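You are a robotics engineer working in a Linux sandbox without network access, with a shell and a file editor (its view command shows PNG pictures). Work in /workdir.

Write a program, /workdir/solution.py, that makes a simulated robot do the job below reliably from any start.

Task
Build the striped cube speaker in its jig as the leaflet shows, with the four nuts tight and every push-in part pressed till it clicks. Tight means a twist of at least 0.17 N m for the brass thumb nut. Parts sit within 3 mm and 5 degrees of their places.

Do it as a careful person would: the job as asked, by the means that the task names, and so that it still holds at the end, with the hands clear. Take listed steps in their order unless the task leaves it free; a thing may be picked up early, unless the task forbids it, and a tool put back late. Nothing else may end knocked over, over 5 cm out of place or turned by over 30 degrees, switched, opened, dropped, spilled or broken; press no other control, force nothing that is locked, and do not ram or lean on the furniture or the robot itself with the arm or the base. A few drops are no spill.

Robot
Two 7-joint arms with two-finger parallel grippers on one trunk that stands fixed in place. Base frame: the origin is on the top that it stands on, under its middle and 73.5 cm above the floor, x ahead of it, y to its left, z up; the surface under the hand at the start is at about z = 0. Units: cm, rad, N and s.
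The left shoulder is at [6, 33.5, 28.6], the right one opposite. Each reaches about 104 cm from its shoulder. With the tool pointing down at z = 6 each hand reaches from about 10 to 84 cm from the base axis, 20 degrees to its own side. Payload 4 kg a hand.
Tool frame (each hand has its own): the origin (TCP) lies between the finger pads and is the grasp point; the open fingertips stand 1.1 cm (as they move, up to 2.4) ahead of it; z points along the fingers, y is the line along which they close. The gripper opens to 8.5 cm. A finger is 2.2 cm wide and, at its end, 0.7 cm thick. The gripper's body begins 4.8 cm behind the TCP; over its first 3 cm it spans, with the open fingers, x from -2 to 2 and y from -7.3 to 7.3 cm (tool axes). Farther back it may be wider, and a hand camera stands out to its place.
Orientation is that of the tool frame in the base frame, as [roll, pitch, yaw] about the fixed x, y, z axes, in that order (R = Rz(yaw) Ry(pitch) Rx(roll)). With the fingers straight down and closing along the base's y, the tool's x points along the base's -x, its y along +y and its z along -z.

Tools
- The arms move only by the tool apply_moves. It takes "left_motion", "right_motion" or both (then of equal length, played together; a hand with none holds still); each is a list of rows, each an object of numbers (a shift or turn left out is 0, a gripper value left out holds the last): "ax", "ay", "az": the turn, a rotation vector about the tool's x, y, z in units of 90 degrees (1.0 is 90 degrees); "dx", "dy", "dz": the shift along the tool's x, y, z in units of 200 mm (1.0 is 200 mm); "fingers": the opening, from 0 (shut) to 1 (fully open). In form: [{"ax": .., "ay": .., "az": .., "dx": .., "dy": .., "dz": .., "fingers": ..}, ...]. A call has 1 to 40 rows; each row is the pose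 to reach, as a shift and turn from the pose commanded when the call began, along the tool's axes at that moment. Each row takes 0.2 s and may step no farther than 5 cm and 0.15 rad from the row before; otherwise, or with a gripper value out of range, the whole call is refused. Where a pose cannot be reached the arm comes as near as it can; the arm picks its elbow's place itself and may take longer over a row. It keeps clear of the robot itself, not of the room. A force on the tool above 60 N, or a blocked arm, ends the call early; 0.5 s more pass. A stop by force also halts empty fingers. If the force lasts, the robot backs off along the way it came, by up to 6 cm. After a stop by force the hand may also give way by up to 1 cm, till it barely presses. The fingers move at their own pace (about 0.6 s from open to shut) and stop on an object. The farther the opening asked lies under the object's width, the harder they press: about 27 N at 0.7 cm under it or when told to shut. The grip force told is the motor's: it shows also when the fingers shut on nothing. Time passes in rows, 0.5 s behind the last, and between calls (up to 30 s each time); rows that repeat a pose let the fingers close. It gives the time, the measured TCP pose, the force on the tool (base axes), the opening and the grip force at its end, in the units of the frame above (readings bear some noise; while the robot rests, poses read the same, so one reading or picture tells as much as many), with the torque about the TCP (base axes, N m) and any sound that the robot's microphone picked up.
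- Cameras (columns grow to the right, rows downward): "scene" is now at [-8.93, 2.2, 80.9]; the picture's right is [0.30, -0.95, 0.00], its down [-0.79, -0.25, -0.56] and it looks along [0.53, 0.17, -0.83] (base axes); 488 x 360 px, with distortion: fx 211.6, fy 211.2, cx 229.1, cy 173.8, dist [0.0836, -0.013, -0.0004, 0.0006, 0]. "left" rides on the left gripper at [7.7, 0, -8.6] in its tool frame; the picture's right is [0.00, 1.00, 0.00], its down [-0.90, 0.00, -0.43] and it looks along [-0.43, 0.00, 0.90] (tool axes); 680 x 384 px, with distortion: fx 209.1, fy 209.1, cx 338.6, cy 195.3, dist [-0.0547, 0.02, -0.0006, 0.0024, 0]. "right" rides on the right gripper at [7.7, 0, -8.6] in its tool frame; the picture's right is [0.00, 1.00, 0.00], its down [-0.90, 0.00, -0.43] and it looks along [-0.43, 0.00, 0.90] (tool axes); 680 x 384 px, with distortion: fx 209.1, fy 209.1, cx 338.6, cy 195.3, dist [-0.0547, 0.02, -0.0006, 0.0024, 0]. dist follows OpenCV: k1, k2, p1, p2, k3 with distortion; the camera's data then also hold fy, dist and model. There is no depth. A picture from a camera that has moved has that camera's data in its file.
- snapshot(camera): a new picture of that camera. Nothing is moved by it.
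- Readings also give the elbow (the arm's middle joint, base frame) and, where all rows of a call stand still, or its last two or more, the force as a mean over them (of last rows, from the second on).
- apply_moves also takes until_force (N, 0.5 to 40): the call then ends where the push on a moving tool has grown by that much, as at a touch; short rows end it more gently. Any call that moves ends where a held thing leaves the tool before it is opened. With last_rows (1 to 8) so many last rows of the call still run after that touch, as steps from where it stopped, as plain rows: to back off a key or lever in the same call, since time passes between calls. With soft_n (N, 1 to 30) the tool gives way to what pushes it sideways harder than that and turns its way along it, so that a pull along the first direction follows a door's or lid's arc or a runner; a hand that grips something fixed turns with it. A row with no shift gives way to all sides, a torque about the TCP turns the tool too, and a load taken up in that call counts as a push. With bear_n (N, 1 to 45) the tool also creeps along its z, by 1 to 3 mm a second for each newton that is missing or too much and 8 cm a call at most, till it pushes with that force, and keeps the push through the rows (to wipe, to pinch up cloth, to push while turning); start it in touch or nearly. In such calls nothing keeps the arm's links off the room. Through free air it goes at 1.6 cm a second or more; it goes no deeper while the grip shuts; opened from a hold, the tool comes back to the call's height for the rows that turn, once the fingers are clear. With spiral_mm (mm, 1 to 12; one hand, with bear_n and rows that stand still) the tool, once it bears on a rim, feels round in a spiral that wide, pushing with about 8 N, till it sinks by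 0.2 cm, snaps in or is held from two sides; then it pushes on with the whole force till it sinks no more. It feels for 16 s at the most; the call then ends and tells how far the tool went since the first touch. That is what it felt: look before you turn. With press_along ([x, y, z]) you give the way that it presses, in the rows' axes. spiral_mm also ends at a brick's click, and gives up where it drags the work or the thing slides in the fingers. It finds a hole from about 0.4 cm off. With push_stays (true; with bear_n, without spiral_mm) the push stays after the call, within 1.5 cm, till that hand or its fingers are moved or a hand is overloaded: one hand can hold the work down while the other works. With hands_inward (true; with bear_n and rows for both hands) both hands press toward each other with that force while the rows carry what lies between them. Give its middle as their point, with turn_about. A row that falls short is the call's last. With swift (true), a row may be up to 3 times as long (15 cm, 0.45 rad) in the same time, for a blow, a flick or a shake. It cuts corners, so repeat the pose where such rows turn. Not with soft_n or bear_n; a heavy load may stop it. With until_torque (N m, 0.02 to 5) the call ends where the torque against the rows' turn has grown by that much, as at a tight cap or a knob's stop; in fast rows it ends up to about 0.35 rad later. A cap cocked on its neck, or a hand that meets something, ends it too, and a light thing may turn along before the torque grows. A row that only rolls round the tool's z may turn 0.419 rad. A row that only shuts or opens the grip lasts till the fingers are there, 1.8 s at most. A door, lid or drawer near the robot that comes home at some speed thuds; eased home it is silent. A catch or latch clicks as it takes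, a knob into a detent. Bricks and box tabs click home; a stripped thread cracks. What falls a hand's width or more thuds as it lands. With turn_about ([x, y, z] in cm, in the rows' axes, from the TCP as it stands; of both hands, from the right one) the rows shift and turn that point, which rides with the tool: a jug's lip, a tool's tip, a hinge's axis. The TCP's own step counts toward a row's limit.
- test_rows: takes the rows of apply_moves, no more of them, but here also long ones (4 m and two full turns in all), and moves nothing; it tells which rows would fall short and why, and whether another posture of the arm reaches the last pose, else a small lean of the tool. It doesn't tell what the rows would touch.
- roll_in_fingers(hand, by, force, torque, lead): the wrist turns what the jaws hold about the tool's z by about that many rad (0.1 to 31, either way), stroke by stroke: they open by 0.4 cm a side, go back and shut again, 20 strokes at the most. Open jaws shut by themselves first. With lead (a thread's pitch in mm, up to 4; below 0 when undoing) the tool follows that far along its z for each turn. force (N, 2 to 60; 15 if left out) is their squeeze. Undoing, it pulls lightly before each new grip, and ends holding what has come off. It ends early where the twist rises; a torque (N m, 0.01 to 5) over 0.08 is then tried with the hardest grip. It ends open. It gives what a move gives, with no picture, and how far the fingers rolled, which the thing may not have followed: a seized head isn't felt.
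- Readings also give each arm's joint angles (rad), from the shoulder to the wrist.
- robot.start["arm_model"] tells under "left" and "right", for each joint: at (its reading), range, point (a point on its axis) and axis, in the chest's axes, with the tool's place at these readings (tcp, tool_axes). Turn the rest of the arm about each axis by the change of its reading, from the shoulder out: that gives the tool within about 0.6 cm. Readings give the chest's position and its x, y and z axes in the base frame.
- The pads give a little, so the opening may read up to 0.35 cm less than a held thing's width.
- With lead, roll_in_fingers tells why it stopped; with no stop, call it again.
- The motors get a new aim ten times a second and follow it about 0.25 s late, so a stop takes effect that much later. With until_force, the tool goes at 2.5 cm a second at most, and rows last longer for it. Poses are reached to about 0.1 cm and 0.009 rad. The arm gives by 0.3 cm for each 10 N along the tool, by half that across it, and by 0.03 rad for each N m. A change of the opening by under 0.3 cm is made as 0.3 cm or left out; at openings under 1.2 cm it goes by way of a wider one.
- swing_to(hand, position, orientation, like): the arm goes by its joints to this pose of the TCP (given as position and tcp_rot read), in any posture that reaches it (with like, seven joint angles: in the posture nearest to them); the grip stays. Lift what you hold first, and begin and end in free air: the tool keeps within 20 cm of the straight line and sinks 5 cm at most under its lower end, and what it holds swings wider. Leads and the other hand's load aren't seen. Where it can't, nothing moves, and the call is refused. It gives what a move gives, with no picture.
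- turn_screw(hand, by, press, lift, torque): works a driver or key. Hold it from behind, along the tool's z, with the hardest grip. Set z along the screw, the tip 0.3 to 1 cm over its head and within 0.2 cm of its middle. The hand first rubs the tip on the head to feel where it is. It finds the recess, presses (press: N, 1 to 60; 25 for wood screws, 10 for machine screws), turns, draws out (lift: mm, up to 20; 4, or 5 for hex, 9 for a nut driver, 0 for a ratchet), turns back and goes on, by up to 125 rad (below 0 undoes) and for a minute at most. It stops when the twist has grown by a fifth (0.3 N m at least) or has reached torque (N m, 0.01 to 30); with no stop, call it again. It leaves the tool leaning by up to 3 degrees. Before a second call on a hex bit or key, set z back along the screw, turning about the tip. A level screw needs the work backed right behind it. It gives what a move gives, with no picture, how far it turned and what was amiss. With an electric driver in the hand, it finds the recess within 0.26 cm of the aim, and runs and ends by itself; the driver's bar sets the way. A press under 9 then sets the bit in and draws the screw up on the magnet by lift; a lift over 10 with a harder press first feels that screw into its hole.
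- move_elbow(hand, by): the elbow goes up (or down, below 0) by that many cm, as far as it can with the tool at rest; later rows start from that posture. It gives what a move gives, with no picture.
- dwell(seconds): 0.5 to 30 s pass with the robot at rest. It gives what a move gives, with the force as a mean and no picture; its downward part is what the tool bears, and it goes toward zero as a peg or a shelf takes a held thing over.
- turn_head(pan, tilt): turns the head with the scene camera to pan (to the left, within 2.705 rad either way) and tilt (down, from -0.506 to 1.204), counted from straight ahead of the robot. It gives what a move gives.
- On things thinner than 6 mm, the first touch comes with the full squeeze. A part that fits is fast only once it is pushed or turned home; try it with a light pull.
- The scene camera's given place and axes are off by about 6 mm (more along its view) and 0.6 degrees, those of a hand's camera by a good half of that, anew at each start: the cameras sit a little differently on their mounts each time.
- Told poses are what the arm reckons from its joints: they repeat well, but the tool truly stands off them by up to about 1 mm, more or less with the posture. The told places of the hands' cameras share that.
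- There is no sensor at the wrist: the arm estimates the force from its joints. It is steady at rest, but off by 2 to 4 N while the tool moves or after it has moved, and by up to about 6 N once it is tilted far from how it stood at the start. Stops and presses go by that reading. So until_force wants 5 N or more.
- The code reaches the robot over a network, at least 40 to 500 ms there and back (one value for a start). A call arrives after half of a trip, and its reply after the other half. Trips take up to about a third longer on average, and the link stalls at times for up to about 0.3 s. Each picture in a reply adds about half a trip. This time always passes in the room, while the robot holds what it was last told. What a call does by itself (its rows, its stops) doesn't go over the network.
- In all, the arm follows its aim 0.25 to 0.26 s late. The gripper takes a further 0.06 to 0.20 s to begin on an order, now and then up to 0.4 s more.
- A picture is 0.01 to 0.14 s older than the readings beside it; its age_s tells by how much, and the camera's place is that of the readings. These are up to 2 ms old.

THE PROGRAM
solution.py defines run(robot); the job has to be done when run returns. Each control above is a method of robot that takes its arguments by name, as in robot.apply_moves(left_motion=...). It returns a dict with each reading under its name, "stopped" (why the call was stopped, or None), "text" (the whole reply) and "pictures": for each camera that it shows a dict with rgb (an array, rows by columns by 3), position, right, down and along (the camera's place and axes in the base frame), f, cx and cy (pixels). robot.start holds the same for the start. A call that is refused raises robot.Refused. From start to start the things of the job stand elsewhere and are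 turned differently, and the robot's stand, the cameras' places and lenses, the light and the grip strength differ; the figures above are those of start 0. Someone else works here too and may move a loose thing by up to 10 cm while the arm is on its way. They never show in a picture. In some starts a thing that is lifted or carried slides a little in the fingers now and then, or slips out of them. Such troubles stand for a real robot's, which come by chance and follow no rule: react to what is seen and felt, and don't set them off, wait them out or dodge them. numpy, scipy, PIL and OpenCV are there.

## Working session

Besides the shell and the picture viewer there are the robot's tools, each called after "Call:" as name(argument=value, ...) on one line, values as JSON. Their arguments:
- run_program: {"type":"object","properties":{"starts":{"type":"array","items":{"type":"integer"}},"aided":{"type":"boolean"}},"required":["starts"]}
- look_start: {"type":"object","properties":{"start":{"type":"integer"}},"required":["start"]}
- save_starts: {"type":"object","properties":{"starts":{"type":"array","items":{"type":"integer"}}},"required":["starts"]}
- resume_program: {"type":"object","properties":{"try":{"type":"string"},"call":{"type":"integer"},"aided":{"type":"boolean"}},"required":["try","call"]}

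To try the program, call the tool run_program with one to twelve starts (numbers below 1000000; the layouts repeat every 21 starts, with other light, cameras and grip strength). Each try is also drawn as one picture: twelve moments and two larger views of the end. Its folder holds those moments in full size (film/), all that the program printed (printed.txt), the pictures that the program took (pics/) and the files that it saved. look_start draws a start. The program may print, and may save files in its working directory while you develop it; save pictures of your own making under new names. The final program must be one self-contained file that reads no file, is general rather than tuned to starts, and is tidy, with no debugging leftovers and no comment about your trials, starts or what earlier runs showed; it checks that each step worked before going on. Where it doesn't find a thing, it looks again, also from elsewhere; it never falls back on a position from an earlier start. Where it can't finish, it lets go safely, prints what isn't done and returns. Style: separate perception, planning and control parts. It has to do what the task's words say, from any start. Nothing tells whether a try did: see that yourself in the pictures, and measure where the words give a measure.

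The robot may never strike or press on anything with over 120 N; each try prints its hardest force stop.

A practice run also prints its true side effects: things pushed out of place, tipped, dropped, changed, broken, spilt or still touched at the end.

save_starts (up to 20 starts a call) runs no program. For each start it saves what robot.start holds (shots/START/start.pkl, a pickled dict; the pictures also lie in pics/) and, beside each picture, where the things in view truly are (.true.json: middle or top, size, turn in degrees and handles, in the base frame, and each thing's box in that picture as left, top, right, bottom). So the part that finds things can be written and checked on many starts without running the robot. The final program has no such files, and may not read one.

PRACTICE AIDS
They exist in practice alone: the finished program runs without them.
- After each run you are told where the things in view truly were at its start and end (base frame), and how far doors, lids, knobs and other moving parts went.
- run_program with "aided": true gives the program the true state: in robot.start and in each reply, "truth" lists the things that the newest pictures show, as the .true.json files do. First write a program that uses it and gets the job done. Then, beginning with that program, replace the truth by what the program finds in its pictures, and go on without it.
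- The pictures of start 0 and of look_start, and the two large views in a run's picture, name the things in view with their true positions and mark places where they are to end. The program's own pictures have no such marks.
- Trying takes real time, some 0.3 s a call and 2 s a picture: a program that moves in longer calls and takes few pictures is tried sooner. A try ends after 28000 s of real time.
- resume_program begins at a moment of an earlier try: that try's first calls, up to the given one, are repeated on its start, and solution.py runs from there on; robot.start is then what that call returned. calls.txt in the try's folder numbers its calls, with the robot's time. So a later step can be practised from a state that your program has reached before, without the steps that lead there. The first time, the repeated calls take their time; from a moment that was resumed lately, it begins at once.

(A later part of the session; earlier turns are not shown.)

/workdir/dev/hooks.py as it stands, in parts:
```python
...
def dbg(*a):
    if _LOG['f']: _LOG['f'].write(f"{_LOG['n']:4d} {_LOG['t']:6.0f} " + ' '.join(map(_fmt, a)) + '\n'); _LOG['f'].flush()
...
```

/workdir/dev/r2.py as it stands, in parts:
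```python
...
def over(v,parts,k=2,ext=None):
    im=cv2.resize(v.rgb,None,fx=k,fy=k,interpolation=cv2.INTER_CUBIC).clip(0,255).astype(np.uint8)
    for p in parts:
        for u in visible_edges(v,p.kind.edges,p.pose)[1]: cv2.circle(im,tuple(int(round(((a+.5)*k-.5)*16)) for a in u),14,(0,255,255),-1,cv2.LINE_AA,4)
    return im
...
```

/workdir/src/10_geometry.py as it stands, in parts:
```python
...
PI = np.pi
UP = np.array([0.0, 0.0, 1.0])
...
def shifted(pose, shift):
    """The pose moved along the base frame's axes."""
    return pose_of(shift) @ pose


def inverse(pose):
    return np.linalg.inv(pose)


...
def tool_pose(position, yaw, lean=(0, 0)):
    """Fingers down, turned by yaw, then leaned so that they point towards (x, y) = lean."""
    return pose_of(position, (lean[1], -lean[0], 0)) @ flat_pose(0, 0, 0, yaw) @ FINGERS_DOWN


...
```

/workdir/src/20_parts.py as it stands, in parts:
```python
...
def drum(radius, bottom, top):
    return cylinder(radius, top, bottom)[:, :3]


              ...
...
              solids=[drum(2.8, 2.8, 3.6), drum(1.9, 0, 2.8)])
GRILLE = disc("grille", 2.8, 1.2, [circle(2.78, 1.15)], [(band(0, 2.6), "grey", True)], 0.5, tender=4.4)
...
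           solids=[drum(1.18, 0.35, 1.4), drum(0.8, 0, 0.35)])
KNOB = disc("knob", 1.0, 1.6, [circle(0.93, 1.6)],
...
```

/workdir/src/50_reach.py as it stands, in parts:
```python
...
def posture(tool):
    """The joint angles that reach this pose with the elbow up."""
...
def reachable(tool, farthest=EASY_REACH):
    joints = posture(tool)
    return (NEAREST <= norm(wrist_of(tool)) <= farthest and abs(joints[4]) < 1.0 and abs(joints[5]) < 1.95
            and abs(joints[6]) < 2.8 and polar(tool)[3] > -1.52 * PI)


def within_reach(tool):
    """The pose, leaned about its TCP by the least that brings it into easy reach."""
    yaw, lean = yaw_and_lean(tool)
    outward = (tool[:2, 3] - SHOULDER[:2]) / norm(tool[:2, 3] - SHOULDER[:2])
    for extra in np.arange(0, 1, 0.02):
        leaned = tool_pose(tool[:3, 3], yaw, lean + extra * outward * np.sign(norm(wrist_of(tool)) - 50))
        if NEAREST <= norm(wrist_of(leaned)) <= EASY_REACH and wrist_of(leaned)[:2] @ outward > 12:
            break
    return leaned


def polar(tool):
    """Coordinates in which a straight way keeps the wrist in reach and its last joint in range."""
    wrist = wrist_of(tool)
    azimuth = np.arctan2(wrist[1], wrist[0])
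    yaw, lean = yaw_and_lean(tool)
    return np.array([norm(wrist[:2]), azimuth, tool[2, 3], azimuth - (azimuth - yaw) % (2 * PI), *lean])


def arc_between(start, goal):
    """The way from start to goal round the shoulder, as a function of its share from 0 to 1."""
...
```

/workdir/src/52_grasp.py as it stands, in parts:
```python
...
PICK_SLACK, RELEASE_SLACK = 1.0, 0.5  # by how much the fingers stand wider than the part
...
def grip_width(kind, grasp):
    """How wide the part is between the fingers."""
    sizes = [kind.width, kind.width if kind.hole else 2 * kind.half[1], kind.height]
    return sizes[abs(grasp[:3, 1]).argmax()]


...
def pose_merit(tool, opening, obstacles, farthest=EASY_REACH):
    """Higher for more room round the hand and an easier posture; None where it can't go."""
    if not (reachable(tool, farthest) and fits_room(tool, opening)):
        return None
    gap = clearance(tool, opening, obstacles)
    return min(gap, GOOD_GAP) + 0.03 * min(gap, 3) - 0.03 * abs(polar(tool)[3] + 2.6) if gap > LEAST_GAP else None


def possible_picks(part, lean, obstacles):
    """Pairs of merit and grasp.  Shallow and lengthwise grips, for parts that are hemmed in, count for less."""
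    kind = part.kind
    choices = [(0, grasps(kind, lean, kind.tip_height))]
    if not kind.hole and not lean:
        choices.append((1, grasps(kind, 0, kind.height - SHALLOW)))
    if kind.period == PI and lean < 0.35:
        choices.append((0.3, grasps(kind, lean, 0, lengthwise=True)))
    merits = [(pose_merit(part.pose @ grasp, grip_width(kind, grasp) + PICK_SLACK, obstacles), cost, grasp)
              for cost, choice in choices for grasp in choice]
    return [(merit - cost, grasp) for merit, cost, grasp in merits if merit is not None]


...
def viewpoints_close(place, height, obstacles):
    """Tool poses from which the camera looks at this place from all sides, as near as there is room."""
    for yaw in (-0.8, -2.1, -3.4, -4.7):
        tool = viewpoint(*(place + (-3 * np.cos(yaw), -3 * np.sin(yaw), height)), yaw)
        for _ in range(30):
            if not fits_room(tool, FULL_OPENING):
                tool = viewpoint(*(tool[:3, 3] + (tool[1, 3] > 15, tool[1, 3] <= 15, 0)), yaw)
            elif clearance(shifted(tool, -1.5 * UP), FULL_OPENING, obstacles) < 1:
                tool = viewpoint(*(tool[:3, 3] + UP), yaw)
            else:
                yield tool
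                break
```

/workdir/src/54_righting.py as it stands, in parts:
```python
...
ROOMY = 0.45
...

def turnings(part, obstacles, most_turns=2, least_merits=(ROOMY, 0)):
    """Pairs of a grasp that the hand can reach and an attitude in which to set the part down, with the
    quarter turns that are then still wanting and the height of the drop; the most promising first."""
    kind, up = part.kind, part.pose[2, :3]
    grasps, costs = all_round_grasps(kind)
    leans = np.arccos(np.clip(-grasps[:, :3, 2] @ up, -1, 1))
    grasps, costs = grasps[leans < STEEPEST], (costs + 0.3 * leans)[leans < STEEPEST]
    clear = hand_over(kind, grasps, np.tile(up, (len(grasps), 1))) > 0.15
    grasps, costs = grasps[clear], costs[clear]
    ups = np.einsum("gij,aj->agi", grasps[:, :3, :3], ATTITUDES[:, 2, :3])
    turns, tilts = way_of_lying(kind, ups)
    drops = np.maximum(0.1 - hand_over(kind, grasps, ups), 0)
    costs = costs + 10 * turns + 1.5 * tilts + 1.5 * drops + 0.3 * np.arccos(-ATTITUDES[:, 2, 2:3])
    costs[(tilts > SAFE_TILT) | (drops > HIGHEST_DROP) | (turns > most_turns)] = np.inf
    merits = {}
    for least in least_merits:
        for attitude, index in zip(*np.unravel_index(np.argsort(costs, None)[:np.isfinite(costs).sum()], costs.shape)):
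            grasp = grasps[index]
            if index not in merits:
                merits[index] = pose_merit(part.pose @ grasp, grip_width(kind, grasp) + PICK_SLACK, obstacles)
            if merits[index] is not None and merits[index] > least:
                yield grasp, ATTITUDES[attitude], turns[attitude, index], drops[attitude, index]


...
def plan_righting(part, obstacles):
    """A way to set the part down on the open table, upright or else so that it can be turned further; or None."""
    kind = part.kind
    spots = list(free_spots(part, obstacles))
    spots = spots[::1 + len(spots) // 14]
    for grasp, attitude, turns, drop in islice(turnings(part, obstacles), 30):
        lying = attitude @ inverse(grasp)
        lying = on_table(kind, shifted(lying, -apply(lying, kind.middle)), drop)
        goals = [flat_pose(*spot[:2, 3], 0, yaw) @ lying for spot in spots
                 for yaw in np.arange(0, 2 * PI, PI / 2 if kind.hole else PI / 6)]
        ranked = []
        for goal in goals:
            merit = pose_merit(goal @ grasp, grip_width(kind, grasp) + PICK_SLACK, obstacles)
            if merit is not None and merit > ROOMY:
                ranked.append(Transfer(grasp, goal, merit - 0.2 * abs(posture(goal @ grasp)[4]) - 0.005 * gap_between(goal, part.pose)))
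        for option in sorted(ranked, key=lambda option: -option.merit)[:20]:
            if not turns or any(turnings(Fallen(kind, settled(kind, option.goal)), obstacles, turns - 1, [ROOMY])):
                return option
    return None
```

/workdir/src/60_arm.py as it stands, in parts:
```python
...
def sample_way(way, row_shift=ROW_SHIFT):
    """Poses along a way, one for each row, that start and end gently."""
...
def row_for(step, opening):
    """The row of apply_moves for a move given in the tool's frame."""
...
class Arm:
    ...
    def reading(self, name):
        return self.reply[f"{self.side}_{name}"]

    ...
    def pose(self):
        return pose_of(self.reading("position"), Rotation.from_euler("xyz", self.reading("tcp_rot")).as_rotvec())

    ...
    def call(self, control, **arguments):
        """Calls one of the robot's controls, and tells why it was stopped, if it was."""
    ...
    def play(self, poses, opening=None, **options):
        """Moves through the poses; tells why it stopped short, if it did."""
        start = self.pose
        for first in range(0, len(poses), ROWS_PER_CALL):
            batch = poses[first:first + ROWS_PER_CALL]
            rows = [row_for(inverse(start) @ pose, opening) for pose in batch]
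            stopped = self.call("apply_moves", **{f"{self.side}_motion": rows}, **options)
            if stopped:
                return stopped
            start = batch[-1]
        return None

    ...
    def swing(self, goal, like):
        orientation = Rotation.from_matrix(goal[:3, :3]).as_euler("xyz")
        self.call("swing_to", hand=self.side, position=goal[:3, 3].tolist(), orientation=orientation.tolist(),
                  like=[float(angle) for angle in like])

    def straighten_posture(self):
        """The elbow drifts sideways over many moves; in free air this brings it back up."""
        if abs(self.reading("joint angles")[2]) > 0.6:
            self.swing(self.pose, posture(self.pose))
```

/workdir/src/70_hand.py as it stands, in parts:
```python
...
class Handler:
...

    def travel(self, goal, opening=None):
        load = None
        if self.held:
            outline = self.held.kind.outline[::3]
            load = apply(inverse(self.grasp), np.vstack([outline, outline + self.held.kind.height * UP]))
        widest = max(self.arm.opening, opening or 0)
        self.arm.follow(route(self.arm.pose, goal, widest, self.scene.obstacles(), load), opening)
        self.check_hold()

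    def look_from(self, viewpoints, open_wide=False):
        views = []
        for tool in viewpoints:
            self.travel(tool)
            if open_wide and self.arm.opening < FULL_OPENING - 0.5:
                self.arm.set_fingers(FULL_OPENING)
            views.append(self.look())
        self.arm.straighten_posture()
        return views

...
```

View /workdir/dev/v/b.png

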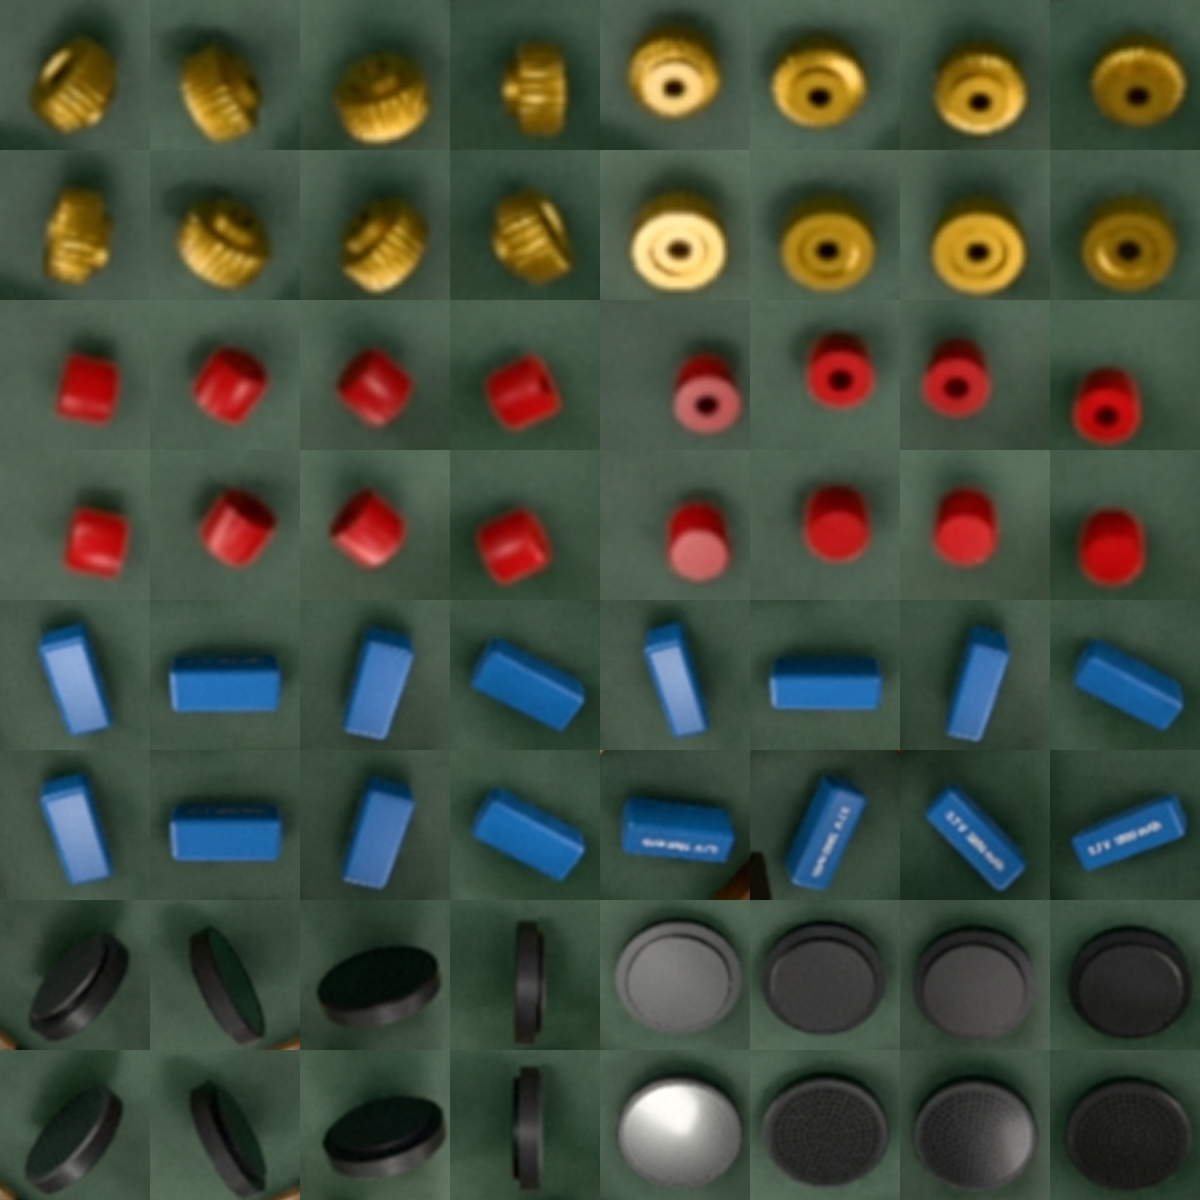

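View /workdir/dev/v/a.png

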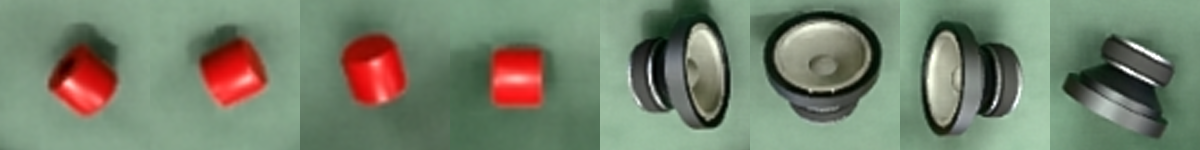

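```bash
cd /workdir && python - <<'E'
def edit(p,*pairs):
    s=open(p).read()
    for a,b in pairs:
        assert a in s,(p,a)
        s=s.replace(a,b)
    open(p,'w').write(s)
s=open('src/60_arm.py').read()
s=s[:s.index('    def straighten_posture')]+'''    def raise_elbow(self):
        """The elbow drifts sideways in long moves; this brings it back up, with the tool at rest."""
        if abs(self.reading("joint angles")[2]) > 0.6:
            self.call("move_elbow", hand=self.side, by=30)

    @property
    def wound_up(self):
        """Whether the wrist has turned over or has run to its stop."""
        joints = self.reading("joint angles")
        return abs(joints[4]) > 1.8 or abs(joints[6]) > 3.0
'''
open('src/60_arm.py','w').write(s)
edit('src/60_arm.py',('''            rows = [row_for(inverse(start) @ pose, opening) for pose in batch]
''','''            if len(batch) > 8 and not options:
                self.raise_elbow()
            rows = [row_for(inverse(start) @ pose, opening) for pose in batch]
'''))
edit('src/70_hand.py',('''        self.arm.straighten_posture()
''',''),('''    def travel(self, goal, opening=None):
        load = None
''','''    def unwind(self):
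        """Turns the wrist back, high over the bench and with the hand in line with the forearm."""
        level = within_reach(shifted(self.arm.pose, (HIGH - self.arm.pose[2, 3]) * UP))
        self.arm.play(sample_way(arc_between(self.arm.pose, level)))
        self.arm.play(sample_way(arc_between(self.arm.pose, in_line_with_forearm(self.arm.pose))))
        goal = in_line_with_forearm(tool_pose(self.arm.pose[:3, 3], -PI), 0.3)
        self.arm.swing(goal, posture(goal))
        dbg('UNWOUND', self.arm.reading('joint angles'))  #dbg

    def travel(self, goal, opening=None):
        load = None
        if self.arm.wound_up and not self.held:
            self.unwind()
'''))
edit('src/50_reach.py',('''def within_reach(tool):''','''def comfortable(tool):
    """Whether the pose is well away from the trunk, from the wrist's stop and from where the wrist may turn over."""
    joints = posture(tool)
    return (joints[0] < 1.2 and joints[3] < 2.4 and joints[5] > 0.25 and abs(joints[6]) < 2.4
            and abs(polar(tool)[3] + joints[0] + PI) < 2.5)


def within_reach(tool):'''),
('abs(joints[4]) < 1.0 and','abs(joints[4]) < 1.2 and'))
edit('src/54_righting.py',('''def turnings(''','''def easy_merit(kind, pose, grasp, obstacles):
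    tool = pose @ grasp
    return comfortable(tool) and pose_merit(tool, grip_width(kind, grasp) + PICK_SLACK, obstacles) or -1


def turnings('''),
('pose_merit(part.pose @ grasp, grip_width(kind, grasp) + PICK_SLACK, obstacles)','easy_merit(kind, part.pose, grasp, obstacles)'),
('if merits[index] is not None and merits[index] > least:','if merits[index] > least:'),
('pose_merit(goal @ grasp, grip_width(kind, grasp) + PICK_SLACK, obstacles)','easy_merit(kind, goal, grasp, obstacles)'),
('if merit is not None and merit > ROOMY:','if merit > ROOMY:'))
edit('src/52_grasp.py',('(-3 * np.cos(yaw), -3 * np.sin(yaw), height)','(-6.5 * np.cos(yaw), -6.5 * np.sin(yaw), height)'))
edit('src/20_parts.py',('solids=[drum(2.8, 2.8, 3.6), drum(1.9, 0, 2.8)]','solids=[drum(2.8, 2.8, 3.6), drum(1.9, 0, 1.3), np.vstack([drum(1.3, 1.3, 2.8), drum(2.6, 2.7, 2.8)])]'),
('drum(0.8, 0, 0.35)','drum(0.68, 0, 0.35)'))
E
cd dev && timeout 550 python p3.py 0 80 | grep -E "NONE|ok|(\].*){3}\]|[3-9]s\]"
```

```text
9 cone dri 3.1 [62. 31.] gap 6.1 NONE 4s
10 knob 3.1 [46. 15.] gap 2.5 [23>23 t2 r0.00 d0.0 w2.0 0s] [56>34 t1 r0.00 d0.0 w2.0 0s] [23>45 t0 r0.33 d0.0 w2.0 0s]
11 battery 1.6 [47. 24.] gap 0.7 [0>0 t1 r0.00 d0.0 w2.2 0s] [11>11 t1 r0.00 d0.0 w5.0 0s] [34>45 t0 r0.24 d0.3 w5.0 0s]
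17 knob 3.1 [59. 11.] gap 1.1 [11>11 t2 r0.00 d0.0 w2.0 0s] [34>45 t1 r0.25 d0.0 w2.0 0s] [23>45 t0 r0.33 d0.0 w2.0 0s]
20 tweeter 1.6 [44. 24.] gap 5.2 NONE 0s
22 knob 1.6 [44. 12.] gap 4.7 NONE 0s
23 amplifie 3.1 [44. 21.] gap 0.7 NONE 0s
30 battery 1.6 [42. 25.] gap 3.0 [0>0 t1 r0.00 d0.0 w5.0 0s] [0>0 t1 r0.00 d0.0 w5.0 0s] [0>0 t1 r0.00 d0.0 w5.0 0s] [0>0 t1 r0.00 d0.0 w5.0 0s]
35 battery 1.6 [50. 23.] gap 2.3 [0>0 t1 r0.00 d0.0 w5.0 0s] [0>0 t1 r0.00 d0.0 w5.0 0s] [0>0 t1 r0.00 d0.0 w5.0 0s] [0>0 t1 r0.00 d0.0 w5.0 0s]
42 amplifie 3.1 [37. 22.] gap 1.5 NONE 1s
47 battery 3.1 [47. 22.] gap 1.9 [11>11 t2 r0.00 d0.0 w5.0 1s] [0>0 t2 r0.00 d0.0 w5.0 0s] [0>0 t2 r0.00 d0.0 w5.0 0s] [0>0 t2 r0.00 d0.0 w5.0 0s]
48 battery 1.6 [44. 23.] gap 1.9 [0>0 t1 r0.00 d0.0 w5.0 0s] [0>0 t1 r0.00 d0.0 w5.0 0s] [0>0 t1 r0.00 d0.0 w5.0 0s] [0>0 t1 r0.00 d0.0 w5.0 0s]
51 cone dri 3.1 [58. 22.] gap 0.7 NONE 0s
56 cone dri 3.1 [60. 24.] gap 2.1 NONE 4s
57 amplifie 3.1 [44. 23.] gap 3.3 [45>23 t1 r0.38 d0.1 w4.4 0s] [0>0 t1 r0.00 d0.0 w4.4 0s] [0>0 t1 r0.00 d0.0 w4.4 0s] [0>0 t1 r0.00 d0.0 w4.4 0s]
68 thumb nu 1.6 [44. 32.] gap 0.4 NONE 0s
69 amplifie 1.6 [47. 22.] gap 0.7 NONE 0s
77 amplifie 3.1 [54. 21.] gap 0.9 [45>23 t1 r0.38 d0.0 w4.4 0s] [0>0 t1 r0.00 d0.0 w4.4 0s] [0>0 t1 r0.00 d0.0 w4.4 0s] [0>0 t1 r0.00 d0.0 w4.4 0s]
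79 battery 3.1 [47. 19.] gap 0.8 [23>23 t2 r0.00 d0.0 w1.8 0s] [45>45 t1 r0.00 d-0.0 w1.8 0s] [34>45 t0 r0.09 d0.0 w1.8 0s]
ok 65 of 80
```

```bash
cd /workdir && ls && wc -l src/*
```

```text
build.sh
dev
pics
runs
shots
solution.py
src
start0
   10 src/00_head.py
   79 src/10_geometry.py
   34 src/15_hand.py
  236 src/20_parts.py
   29 src/25_steps.py
  107 src/30_view.py
  111 src/32_detect.py
  126 src/34_fit.py
  137 src/40_scene.py
  135 src/50_reach.py
  185 src/52_grasp.py
  129 src/54_righting.py
  147 src/60_arm.py
  193 src/70_hand.py
  238 src/80_job.py
 1896 total
```

```bash
cd /workdir && cat src/00_head* src/10_geometry* src/15_hand* src/20_parts*
```

```text
"""Builds the striped cube speaker in its jig with the left arm and its hand camera."""

from dataclasses import dataclass
from functools import cached_property, lru_cache
from itertools import islice

import cv2
import numpy as np
from scipy.spatial import ConvexHull
from scipy.spatial.transform import Rotation
# ======================================================================================
# Geometry helpers.  A pose is a 4 x 4 matrix; lengths are in cm, angles in rad.
# ======================================================================================

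PI = np.pi
UP = np.array([0.0, 0.0, 1.0])
FINGERS_DOWN = np.diag([-1.0, 1.0, -1.0, 1.0])


def pose_of(position=(0, 0, 0), turn=(0, 0, 0)):
    """The pose with this position and this rotation vector."""
    pose = np.eye(4)
    pose[:3, :3] = cv2.Rodrigues(np.array(turn, float))[0]
    pose[:3, 3] = position
    return pose


def flat_pose(x, y, z=0.0, yaw=0.0):
    return pose_of((x, y, z), (0, 0, yaw))


def shifted(pose, shift):
    """The pose moved along the base frame's axes."""
    return pose_of(shift) @ pose


def inverse(pose):
    return np.linalg.inv(pose)


def apply(pose, points):
    return np.asarray(points, float) @ pose[:3, :3].T + pose[:3, 3]


def turn_of(pose):
    return Rotation.from_matrix(pose[:3, :3]).as_rotvec()


def mean_pose(poses):
    poses = np.array(poses)
    return pose_of(poses[:, :3, 3].mean(0), Rotation.from_matrix(poses[:, :3, :3]).mean().as_rotvec())


def yaw_of(pose):
    return np.arctan2(pose[1, 0], pose[0, 0])


def tilt_of(pose):
    return np.arccos(np.clip(pose[2, 2], -1, 1))


def wrap(angle, period=2 * PI):
    return (angle + period / 2) % period - period / 2


def norm(vector, axis=None):
    return np.linalg.norm(vector, axis=axis)


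def gap_between(a, b):
    """Level distance of two poses."""
    return norm(a[:2, 3] - b[:2, 3])


def tool_pose(position, yaw, lean=(0, 0)):
    """Fingers down, turned by yaw, then leaned so that they point towards (x, y) = lean."""
    return pose_of(position, (lean[1], -lean[0], 0)) @ flat_pose(0, 0, 0, yaw) @ FINGERS_DOWN


def yaw_and_lean(tool):
    """The inverse of tool_pose."""
    along = tool[:3, 2]
    level = norm(along[:2])
    lean = along[:2] * np.arctan2(level, -along[2]) / max(level, 1e-9)
    return yaw_of(pose_of(turn=(-lean[1], lean[0], 0)) @ tool @ FINGERS_DOWN), lean


def corners(xs, ys, zs):
    return np.array([(x, y, z) for x in xs for y in ys for z in zs], float)
# ======================================================================================
# The shape of the hand, in the tool frame.
# ======================================================================================

FULL_OPENING = 8.5
FINGER_HALF_WIDTH = 1.1
CAMERA_IN_TOOL = pose_of((7.69, 0, -8.69), (0, -0.4454, 0)) @ flat_pose(0, 0, 0, PI / 2)


def tip_reach(opening):
    """How far the fingertips stand ahead of the TCP: they swing on an arc."""
    return np.sqrt(5.715 ** 2 - (opening / 2 - 0.5) ** 2) - 3.21


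def finger_hulls(opening):
    """Convex hulls round the fingertips, the fingers, their links and the palm."""
    half, tip = opening / 2, tip_reach(opening)
    across = (-FINGER_HALF_WIDTH, FINGER_HALF_WIDTH)
    fingertip = corners(across, (half, half + 0.7), (tip - 0.6, tip))
    finger = corners(across, (half, half + 1.25), (tip - 3.9, tip - 0.6))
    links = np.vstack([corners((-1.95, 1.95), (half - 0.1, half + 3.1), [tip - 4.0]),
                       corners((-1.95, 1.95), (0.5, 7.4), [-6.5])])
    palm = corners((-2, 2), (0, 3.75), (-4.7, -6.5))
    return [hull * (1, side, 1) for hull in (fingertip, finger, links, palm) for side in (1, -1)]


def hand_hulls(opening):
    """The fingers' hulls and those of the body, its plug, the camera and the wrist."""
    angles = np.arange(8) * PI / 4 + PI / 8
    body = np.array([(4.1 * np.cos(a), 4.1 * np.sin(a), z) for a in angles for z in (-7.8, -14)])
    plug = corners((-5.4, -3), (-1.5, 1.5), (-7.8, -14))
    camera = apply(CAMERA_IN_TOOL, corners((-2.3, 2.3), (-2.3, 2.3), (0.2, -3)))
    wrist = np.vstack([corners((-4.7, 4.7), (-4.7, 4.7), (-14, -35)), corners([10], (-4.5, 4.5), (-16, -22))])
    return finger_hulls(opening) + [body, plug, camera, wrist]
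# ======================================================================================
# The parts of the kit.  A part's frame lies in the middle of its underside, z up.
# ======================================================================================

HALF_PLATE = 6.0
ROD_SPOTS = [(-4.6, 4.6), (4.6, 4.6), (-4.6, -4.6), (4.6, -4.6)]
ROD_TOP = 12.9
PIN_SPOTS = [(-4.6, 0), (4.6, 0), (0, 4.6)]


def circle(radius, z, at=(0, 0), underside=False):
    """Edge points as rows of position, direction and the normal of the face that shows them."""
    count = int(12 + 16 * radius ** 0.7)
    angles = np.arange(count) * 2 * PI / count
    out = np.stack([np.cos(angles), np.sin(angles), 0 * angles], 1)
    return np.hstack([(*at, z) + radius * out, np.cross(UP, out), out if underside else UP + 0 * out])


def rectangle(half_x, half_y, z, at=(0, 0), rounding=0.15, underside=False):
    rows = []
    for out, depth, length in (((1, 0, 0), half_x, half_y), ((-1, 0, 0), half_x, half_y),
                               ((0, 1, 0), half_y, half_x), ((0, -1, 0), half_y, half_x)):
        along = np.cross(UP, out)
        for step in np.linspace(rounding - length, length - rounding, int(3 + 3.5 * length)):
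            point = np.array([*at, z]) + depth * np.array(out) + step * along
            rows.append([*point, *along, *(out if underside else UP)])
    return np.array(rows)


def cylinder(radius, top, bottom=0.0):
    return np.vstack([circle(radius, top), circle(radius, bottom, underside=True)])


def drum(radius, bottom, top):
    return cylinder(radius, top, bottom)[:, :3]


def block(half_x, half_y, bottom, top):
    return corners((-half_x, half_x), (-half_y, half_y), (bottom, top))


def contour(solids, eye):
    """Edge points along which the convex bodies together stand out against their background."""
    axes = np.linalg.svd(solids[0].mean(0, keepdims=True) - eye)[2]

    def seen_flat(points):
        local = (points - eye) @ axes.T
        return (local[:, 1:] / local[:, :1]).astype(np.float32)

    loops = [solid[cv2.convexHull(seen_flat(solid), returnPoints=False)[:, 0]] for solid in solids]
    rows = []
    for loop in loops:
        sides = np.roll(loop, -1, 0) - loop
        ends = np.cumsum(norm(sides, 1))
        marks = np.arange(0.1, ends[-1], 0.25)
        index = np.searchsorted(ends, marks)
        along = sides[index] / norm(sides[index], 1)[:, None]
        points = (loop + sides)[index] - (ends[index] - marks)[:, None] * along
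        free = np.ones(len(points), bool)
        for other in (seen_flat(other) for other in loops if other is not loop):
            free &= [cv2.pointPolygonTest(other, point.tolist(), False) < 0 for point in seen_flat(points)]
        rows.append(np.hstack([points, along, (eye - points) / norm(eye - points, 1)[:, None]])[free])
    return np.vstack(rows)


def band(inner, outer):
    return lambda x, y: (np.hypot(x, y) >= inner) & (np.hypot(x, y) <= outer)


def patch(half_x, half_y, hole=0.0):
    return lambda x, y: (abs(x) <= half_x) & (abs(y) <= half_y) & (np.hypot(x, y) >= hole)


def border(half_x, half_y, width=0.5):
    return lambda x, y: patch(half_x + width, half_y + width)(x, y) & ~patch(half_x, half_y)(x, y)


@dataclass(eq=False)
class Kind:
    """half: half its length and width.  period: the turn that leaves it the same, 0 if round.
    looks: (region, tone, present) of its top face.  It is gripped across `width`, with the
    fingertips `tip_height` above its underside.  A plate has a `hole` and is held by its wall.
    `tender` is the width of a middle that is not to be pressed on.  At least the share `clarity`
    of its edges must show for it to be recognised.  solids: the corners of the convex bodies that
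    it is made of, the widest first.  A `reversible` part is the same either way up."""
    name: str
    height: float
    half: tuple
    period: float
    edges: np.ndarray
    looks: list
    width: float = 0.0
    tip_height: float = 0.0
    hole: float = 0.0
    bumps: tuple = ()
    tender: float = 0.0
    clarity: float = 0.48
    solids: tuple = ()
    reversible: bool = False
    underside: tuple = ()

    def __post_init__(self):
        self.solids = self.solids or [block(*self.half, 0, self.height) if self.period else drum(self.radius, 0, self.height)]
        self.middle = self.height / 2 * UP

    @property
    def radius(self):
        return float(np.hypot(*self.half)) if self.period else self.half[0]

    @cached_property
    def outline(self):
        """Points round its underside."""
        return (rectangle(*self.half, 0, rounding=0) if self.period else circle(self.radius, 0))[:, :3]

    @cached_property
    def top(self):
        """Points all over its top, dense enough that no finger fits between them."""
        grid = corners(*[np.arange(-self.radius, self.radius, 0.6)] * 2, [0])
        grid = grid[(outline_distance(self, grid) < 0) & (norm(grid, 1) >= self.hole)]
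        rims = [self.outline] + [circle(self.hole, 0)[:, :3]] * bool(self.hole)
        return np.vstack([np.vstack([grid, *rims]) + self.height * UP, *(bump[:, :3] for bump in self.bumps)])

    @cached_property
    def face_edges(self):
        """The edges that show on its top and on its underside."""
        above = self.edges[self.edges[:, 8] == 1]
        below = above * (1, 1, -1, 1, 1, 1, 1, 1, -1) + np.eye(9)[2] * self.height if self.reversible else self.underside
        return np.vstack([above, *below])

    @cached_property
    def bulk(self):
        """Points all through it."""
        grid = corners(*[np.linspace(0.15 - half, half - 0.15, int(2 + 3.4 * half)) for half in (*self.half, self.height / 2)])
        grid = np.c_[grid + self.middle, np.ones(len(grid))]
        inside = [(grid @ ConvexHull(solid).equations.T).max(1) < -0.05 for solid in self.solids]
        return grid[np.any(inside, 0) & (norm(grid[:, :2], 1) >= self.hole + 0.1 * bool(self.hole)), :3]


def outline_distance(kind, local):
    """Level distance from points in a part's frame to its outline, negative inside."""
    if not kind.period:
        return norm(local[..., :2], -1) - kind.radius
    beyond = abs(local[..., :2]) - kind.half
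    return norm(np.maximum(beyond, 0), -1) + np.minimum(beyond.max(-1), 0)


def plate_edges(height):
    return np.vstack([rectangle(HALF_PLATE, HALF_PLATE, height, rounding=0.7),
                      rectangle(HALF_PLATE, HALF_PLATE, 0, rounding=0.7, underside=True)[::2]])


def plate(name, wood, height, hole, tip_height, period=PI / 2, marks=(), bumps=()):
    edges = [plate_edges(height), circle(hole, height), *marks, *bumps]
    edges += [circle(0.34, height, spot)[::2] for spot in ROD_SPOTS]
    looks = [(patch(5.8, 5.8, hole + 0.2), wood, True), (band(hole + 0.2, hole + 1.2), wood, True),
             (band(0, hole - 0.6), "table", True), (border(6.2, 6.2), wood, False)]
    return Kind(name, height, (HALF_PLATE, HALF_PLATE), period, np.vstack(edges), looks,
                HALF_PLATE - hole, tip_height, hole, bumps, reversible=not bumps)


def disc(name, radius, height, edges, looks, tip_height, **others):
    looks = looks + [(band(radius + 0.2, radius + 0.6), "table", True)]
    return Kind(name, height, (radius, radius), 0.0, np.vstack(edges), looks, 2 * radius, tip_height, **others)


JIG_BLOCKS = [rectangle(2.1, 2.1, 0.9, at, rounding=0) for at in corners((-5.5, 5.5), (-5.5, 5.5), [0])[:, :2]]
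BASE = Kind("base", 1.6, (HALF_PLATE, HALF_PLATE), 2 * PI,
            np.vstack([rectangle(HALF_PLATE, HALF_PLATE, 1.6, rounding=0.7), rectangle(0.93, 2.53, 1.6, (2.6, 0)),
                       rectangle(1.03, 2.23, 1.6, (-2.6, 0)), circle(1.03, 1.6, (0, -2.6)),
                       circle(0.4, 3.15, (0, 2.3))]),
            [(patch(5.8, 5.8), "walnut", True), (border(6.2, 6.2), "walnut", False),
             (lambda x, y: border(6.2, 6.2, 1.2)(x, y) & (np.minimum(abs(x), abs(y)) > 4), "birch", True)],
            bumps=[circle(0.3, ROD_TOP, spot) for spot in ROD_SPOTS] + JIG_BLOCKS)
BIRCH_RING = plate("birch ring", "birch", 1.9, 4.68, 0.6)
WALNUT_RING = plate("walnut ring", "walnut", 1.9, 4.68, 0.6)
BOARD = plate("driver board", "birch", 1.6, 2.36, 0.4)
FRONT = plate("front plate", "walnut", 1.2, 2.44, 0.3, 2 * PI,
              [circle(0.97, 1.2, (0, -4.5))], [circle(0.3, 2.0, spot) for spot in PIN_SPOTS])
BATTERY = Kind("battery", 2.2, (0.9, 2.5), PI,
               np.vstack([rectangle(0.82, 2.42, 2.13, rounding=0.3), rectangle(0.85, 2.45, 0.1, rounding=0.3, underside=True)]),
               [(patch(0.8, 2.4), "blue", True), (border(1.1, 2.7), "blue", False)], 1.8, 1.0)
AMPLIFIER = Kind("amplifier", 2.2, (1.0, 2.2), PI,
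                 np.vstack([rectangle(1.0, 1.5, 2.2), rectangle(1.0, 2.2, 0.65, underside=True),
                            rectangle(1.0, 2.2, 0, underside=True)]),
                 [(patch(0.9, 1.4), "grey", True), (patch(0.9, 1.4), "pale", True),
                  (border(1.2, 1.7), "pale", False), (border(1.3, 2.5), "table", True)], 2.0, 1.0,
                 solids=[block(1.0, 2.2, 0, 0.65), block(1.0, 1.5, 0.65, 2.2)])
PORT = disc("port tube", 1.0, 4.8, [cylinder(1.0, 4.8), circle(0.78, 4.8)], [(band(0.5, 1.0), "orange", True)], 3.0,
            reversible=True)
FELT = disc("felt damper", 1.37, 4.0, [cylinder(1.37, 4.0), circle(0.47, 4.0)],
            [(band(0.6, 1.25), "pale", True), (band(0, 0.3), "pale", False)], 2.2, reversible=True)
DRIVER = disc("cone driver", 2.8, 3.6, [cylinder(2.8, 3.6, 2.8), circle(2.31, 3.52)],
              [(band(0, 2.1), "pale", True), (band(2.45, 2.75), "pale", False)], 2.9, tender=4.8,
              solids=[drum(2.8, 2.8, 3.6), drum(1.9, 0, 1.3), np.vstack([drum(1.3, 1.3, 2.8), drum(2.6, 2.7, 2.8)])])
GRILLE = disc("grille", 2.8, 1.2, [circle(2.78, 1.15)], [(band(0, 2.6), "grey", True)], 0.5, tender=4.4)
NUT = disc("thumb nut", 1.2, 1.4, [cylinder(1.14, 1.38, 0.35), circle(0.3, 1.36)], [(band(0.5, 1.1), "brass", True)], 0.35,
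           solids=[drum(1.18, 0.35, 1.4), drum(0.68, 0, 0.35)])
KNOB = disc("knob", 1.0, 1.6, [circle(0.93, 1.6)],
            [(band(0, 0.85), "grey", True), (band(0, 0.85), "pale", True)], 0.5, clarity=0.78)
BUTTON = disc("button", 0.8, 1.3, [circle(0.74, 1.29), circle(0.8, 0.04, underside=True)], [(band(0, 0.65), "red", True)], 0.4)
TWEETER = disc("tweeter", 0.95, 1.4, [circle(0.76, 1.36), circle(0.93, 0.02, underside=True)],
               [(band(0, 0.6), "orange", True)], 0.6, tender=1.5)

KIT = {BASE: 1, BIRCH_RING: 2, WALNUT_RING: 2, BOARD: 1, FRONT: 1, DRIVER: 1, BATTERY: 1, PORT: 1, FELT: 1,
       GRILLE: 1, NUT: 4, BUTTON: 1, TWEETER: 1, KNOB: 2, AMPLIFIER: 1}


@dataclass(eq=False)
class Part:
    """A part that stands level on its underside, or is held nearly so."""
    kind: Kind
    pose: np.ndarray
    score: float = 0.0

    def at(self, pose):
        return type(self)(self.kind, pose)

    @property
    def top(self):
        """The points that the hand has to keep clear of."""
        return apply(self.pose, self.kind.top)

    def edges(self, eye):
        """The edges that may show from this point of its frame."""
        return self.kind.edges


class Fallen(Part):
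    """A part that may lie in any way."""

    @property
    def top(self):
        return apply(self.pose, np.vstack([self.kind.top, self.kind.outline, self.kind.bulk]))

    def edges(self, eye):
        return np.vstack([contour(self.kind.solids, eye), self.kind.face_edges])
```

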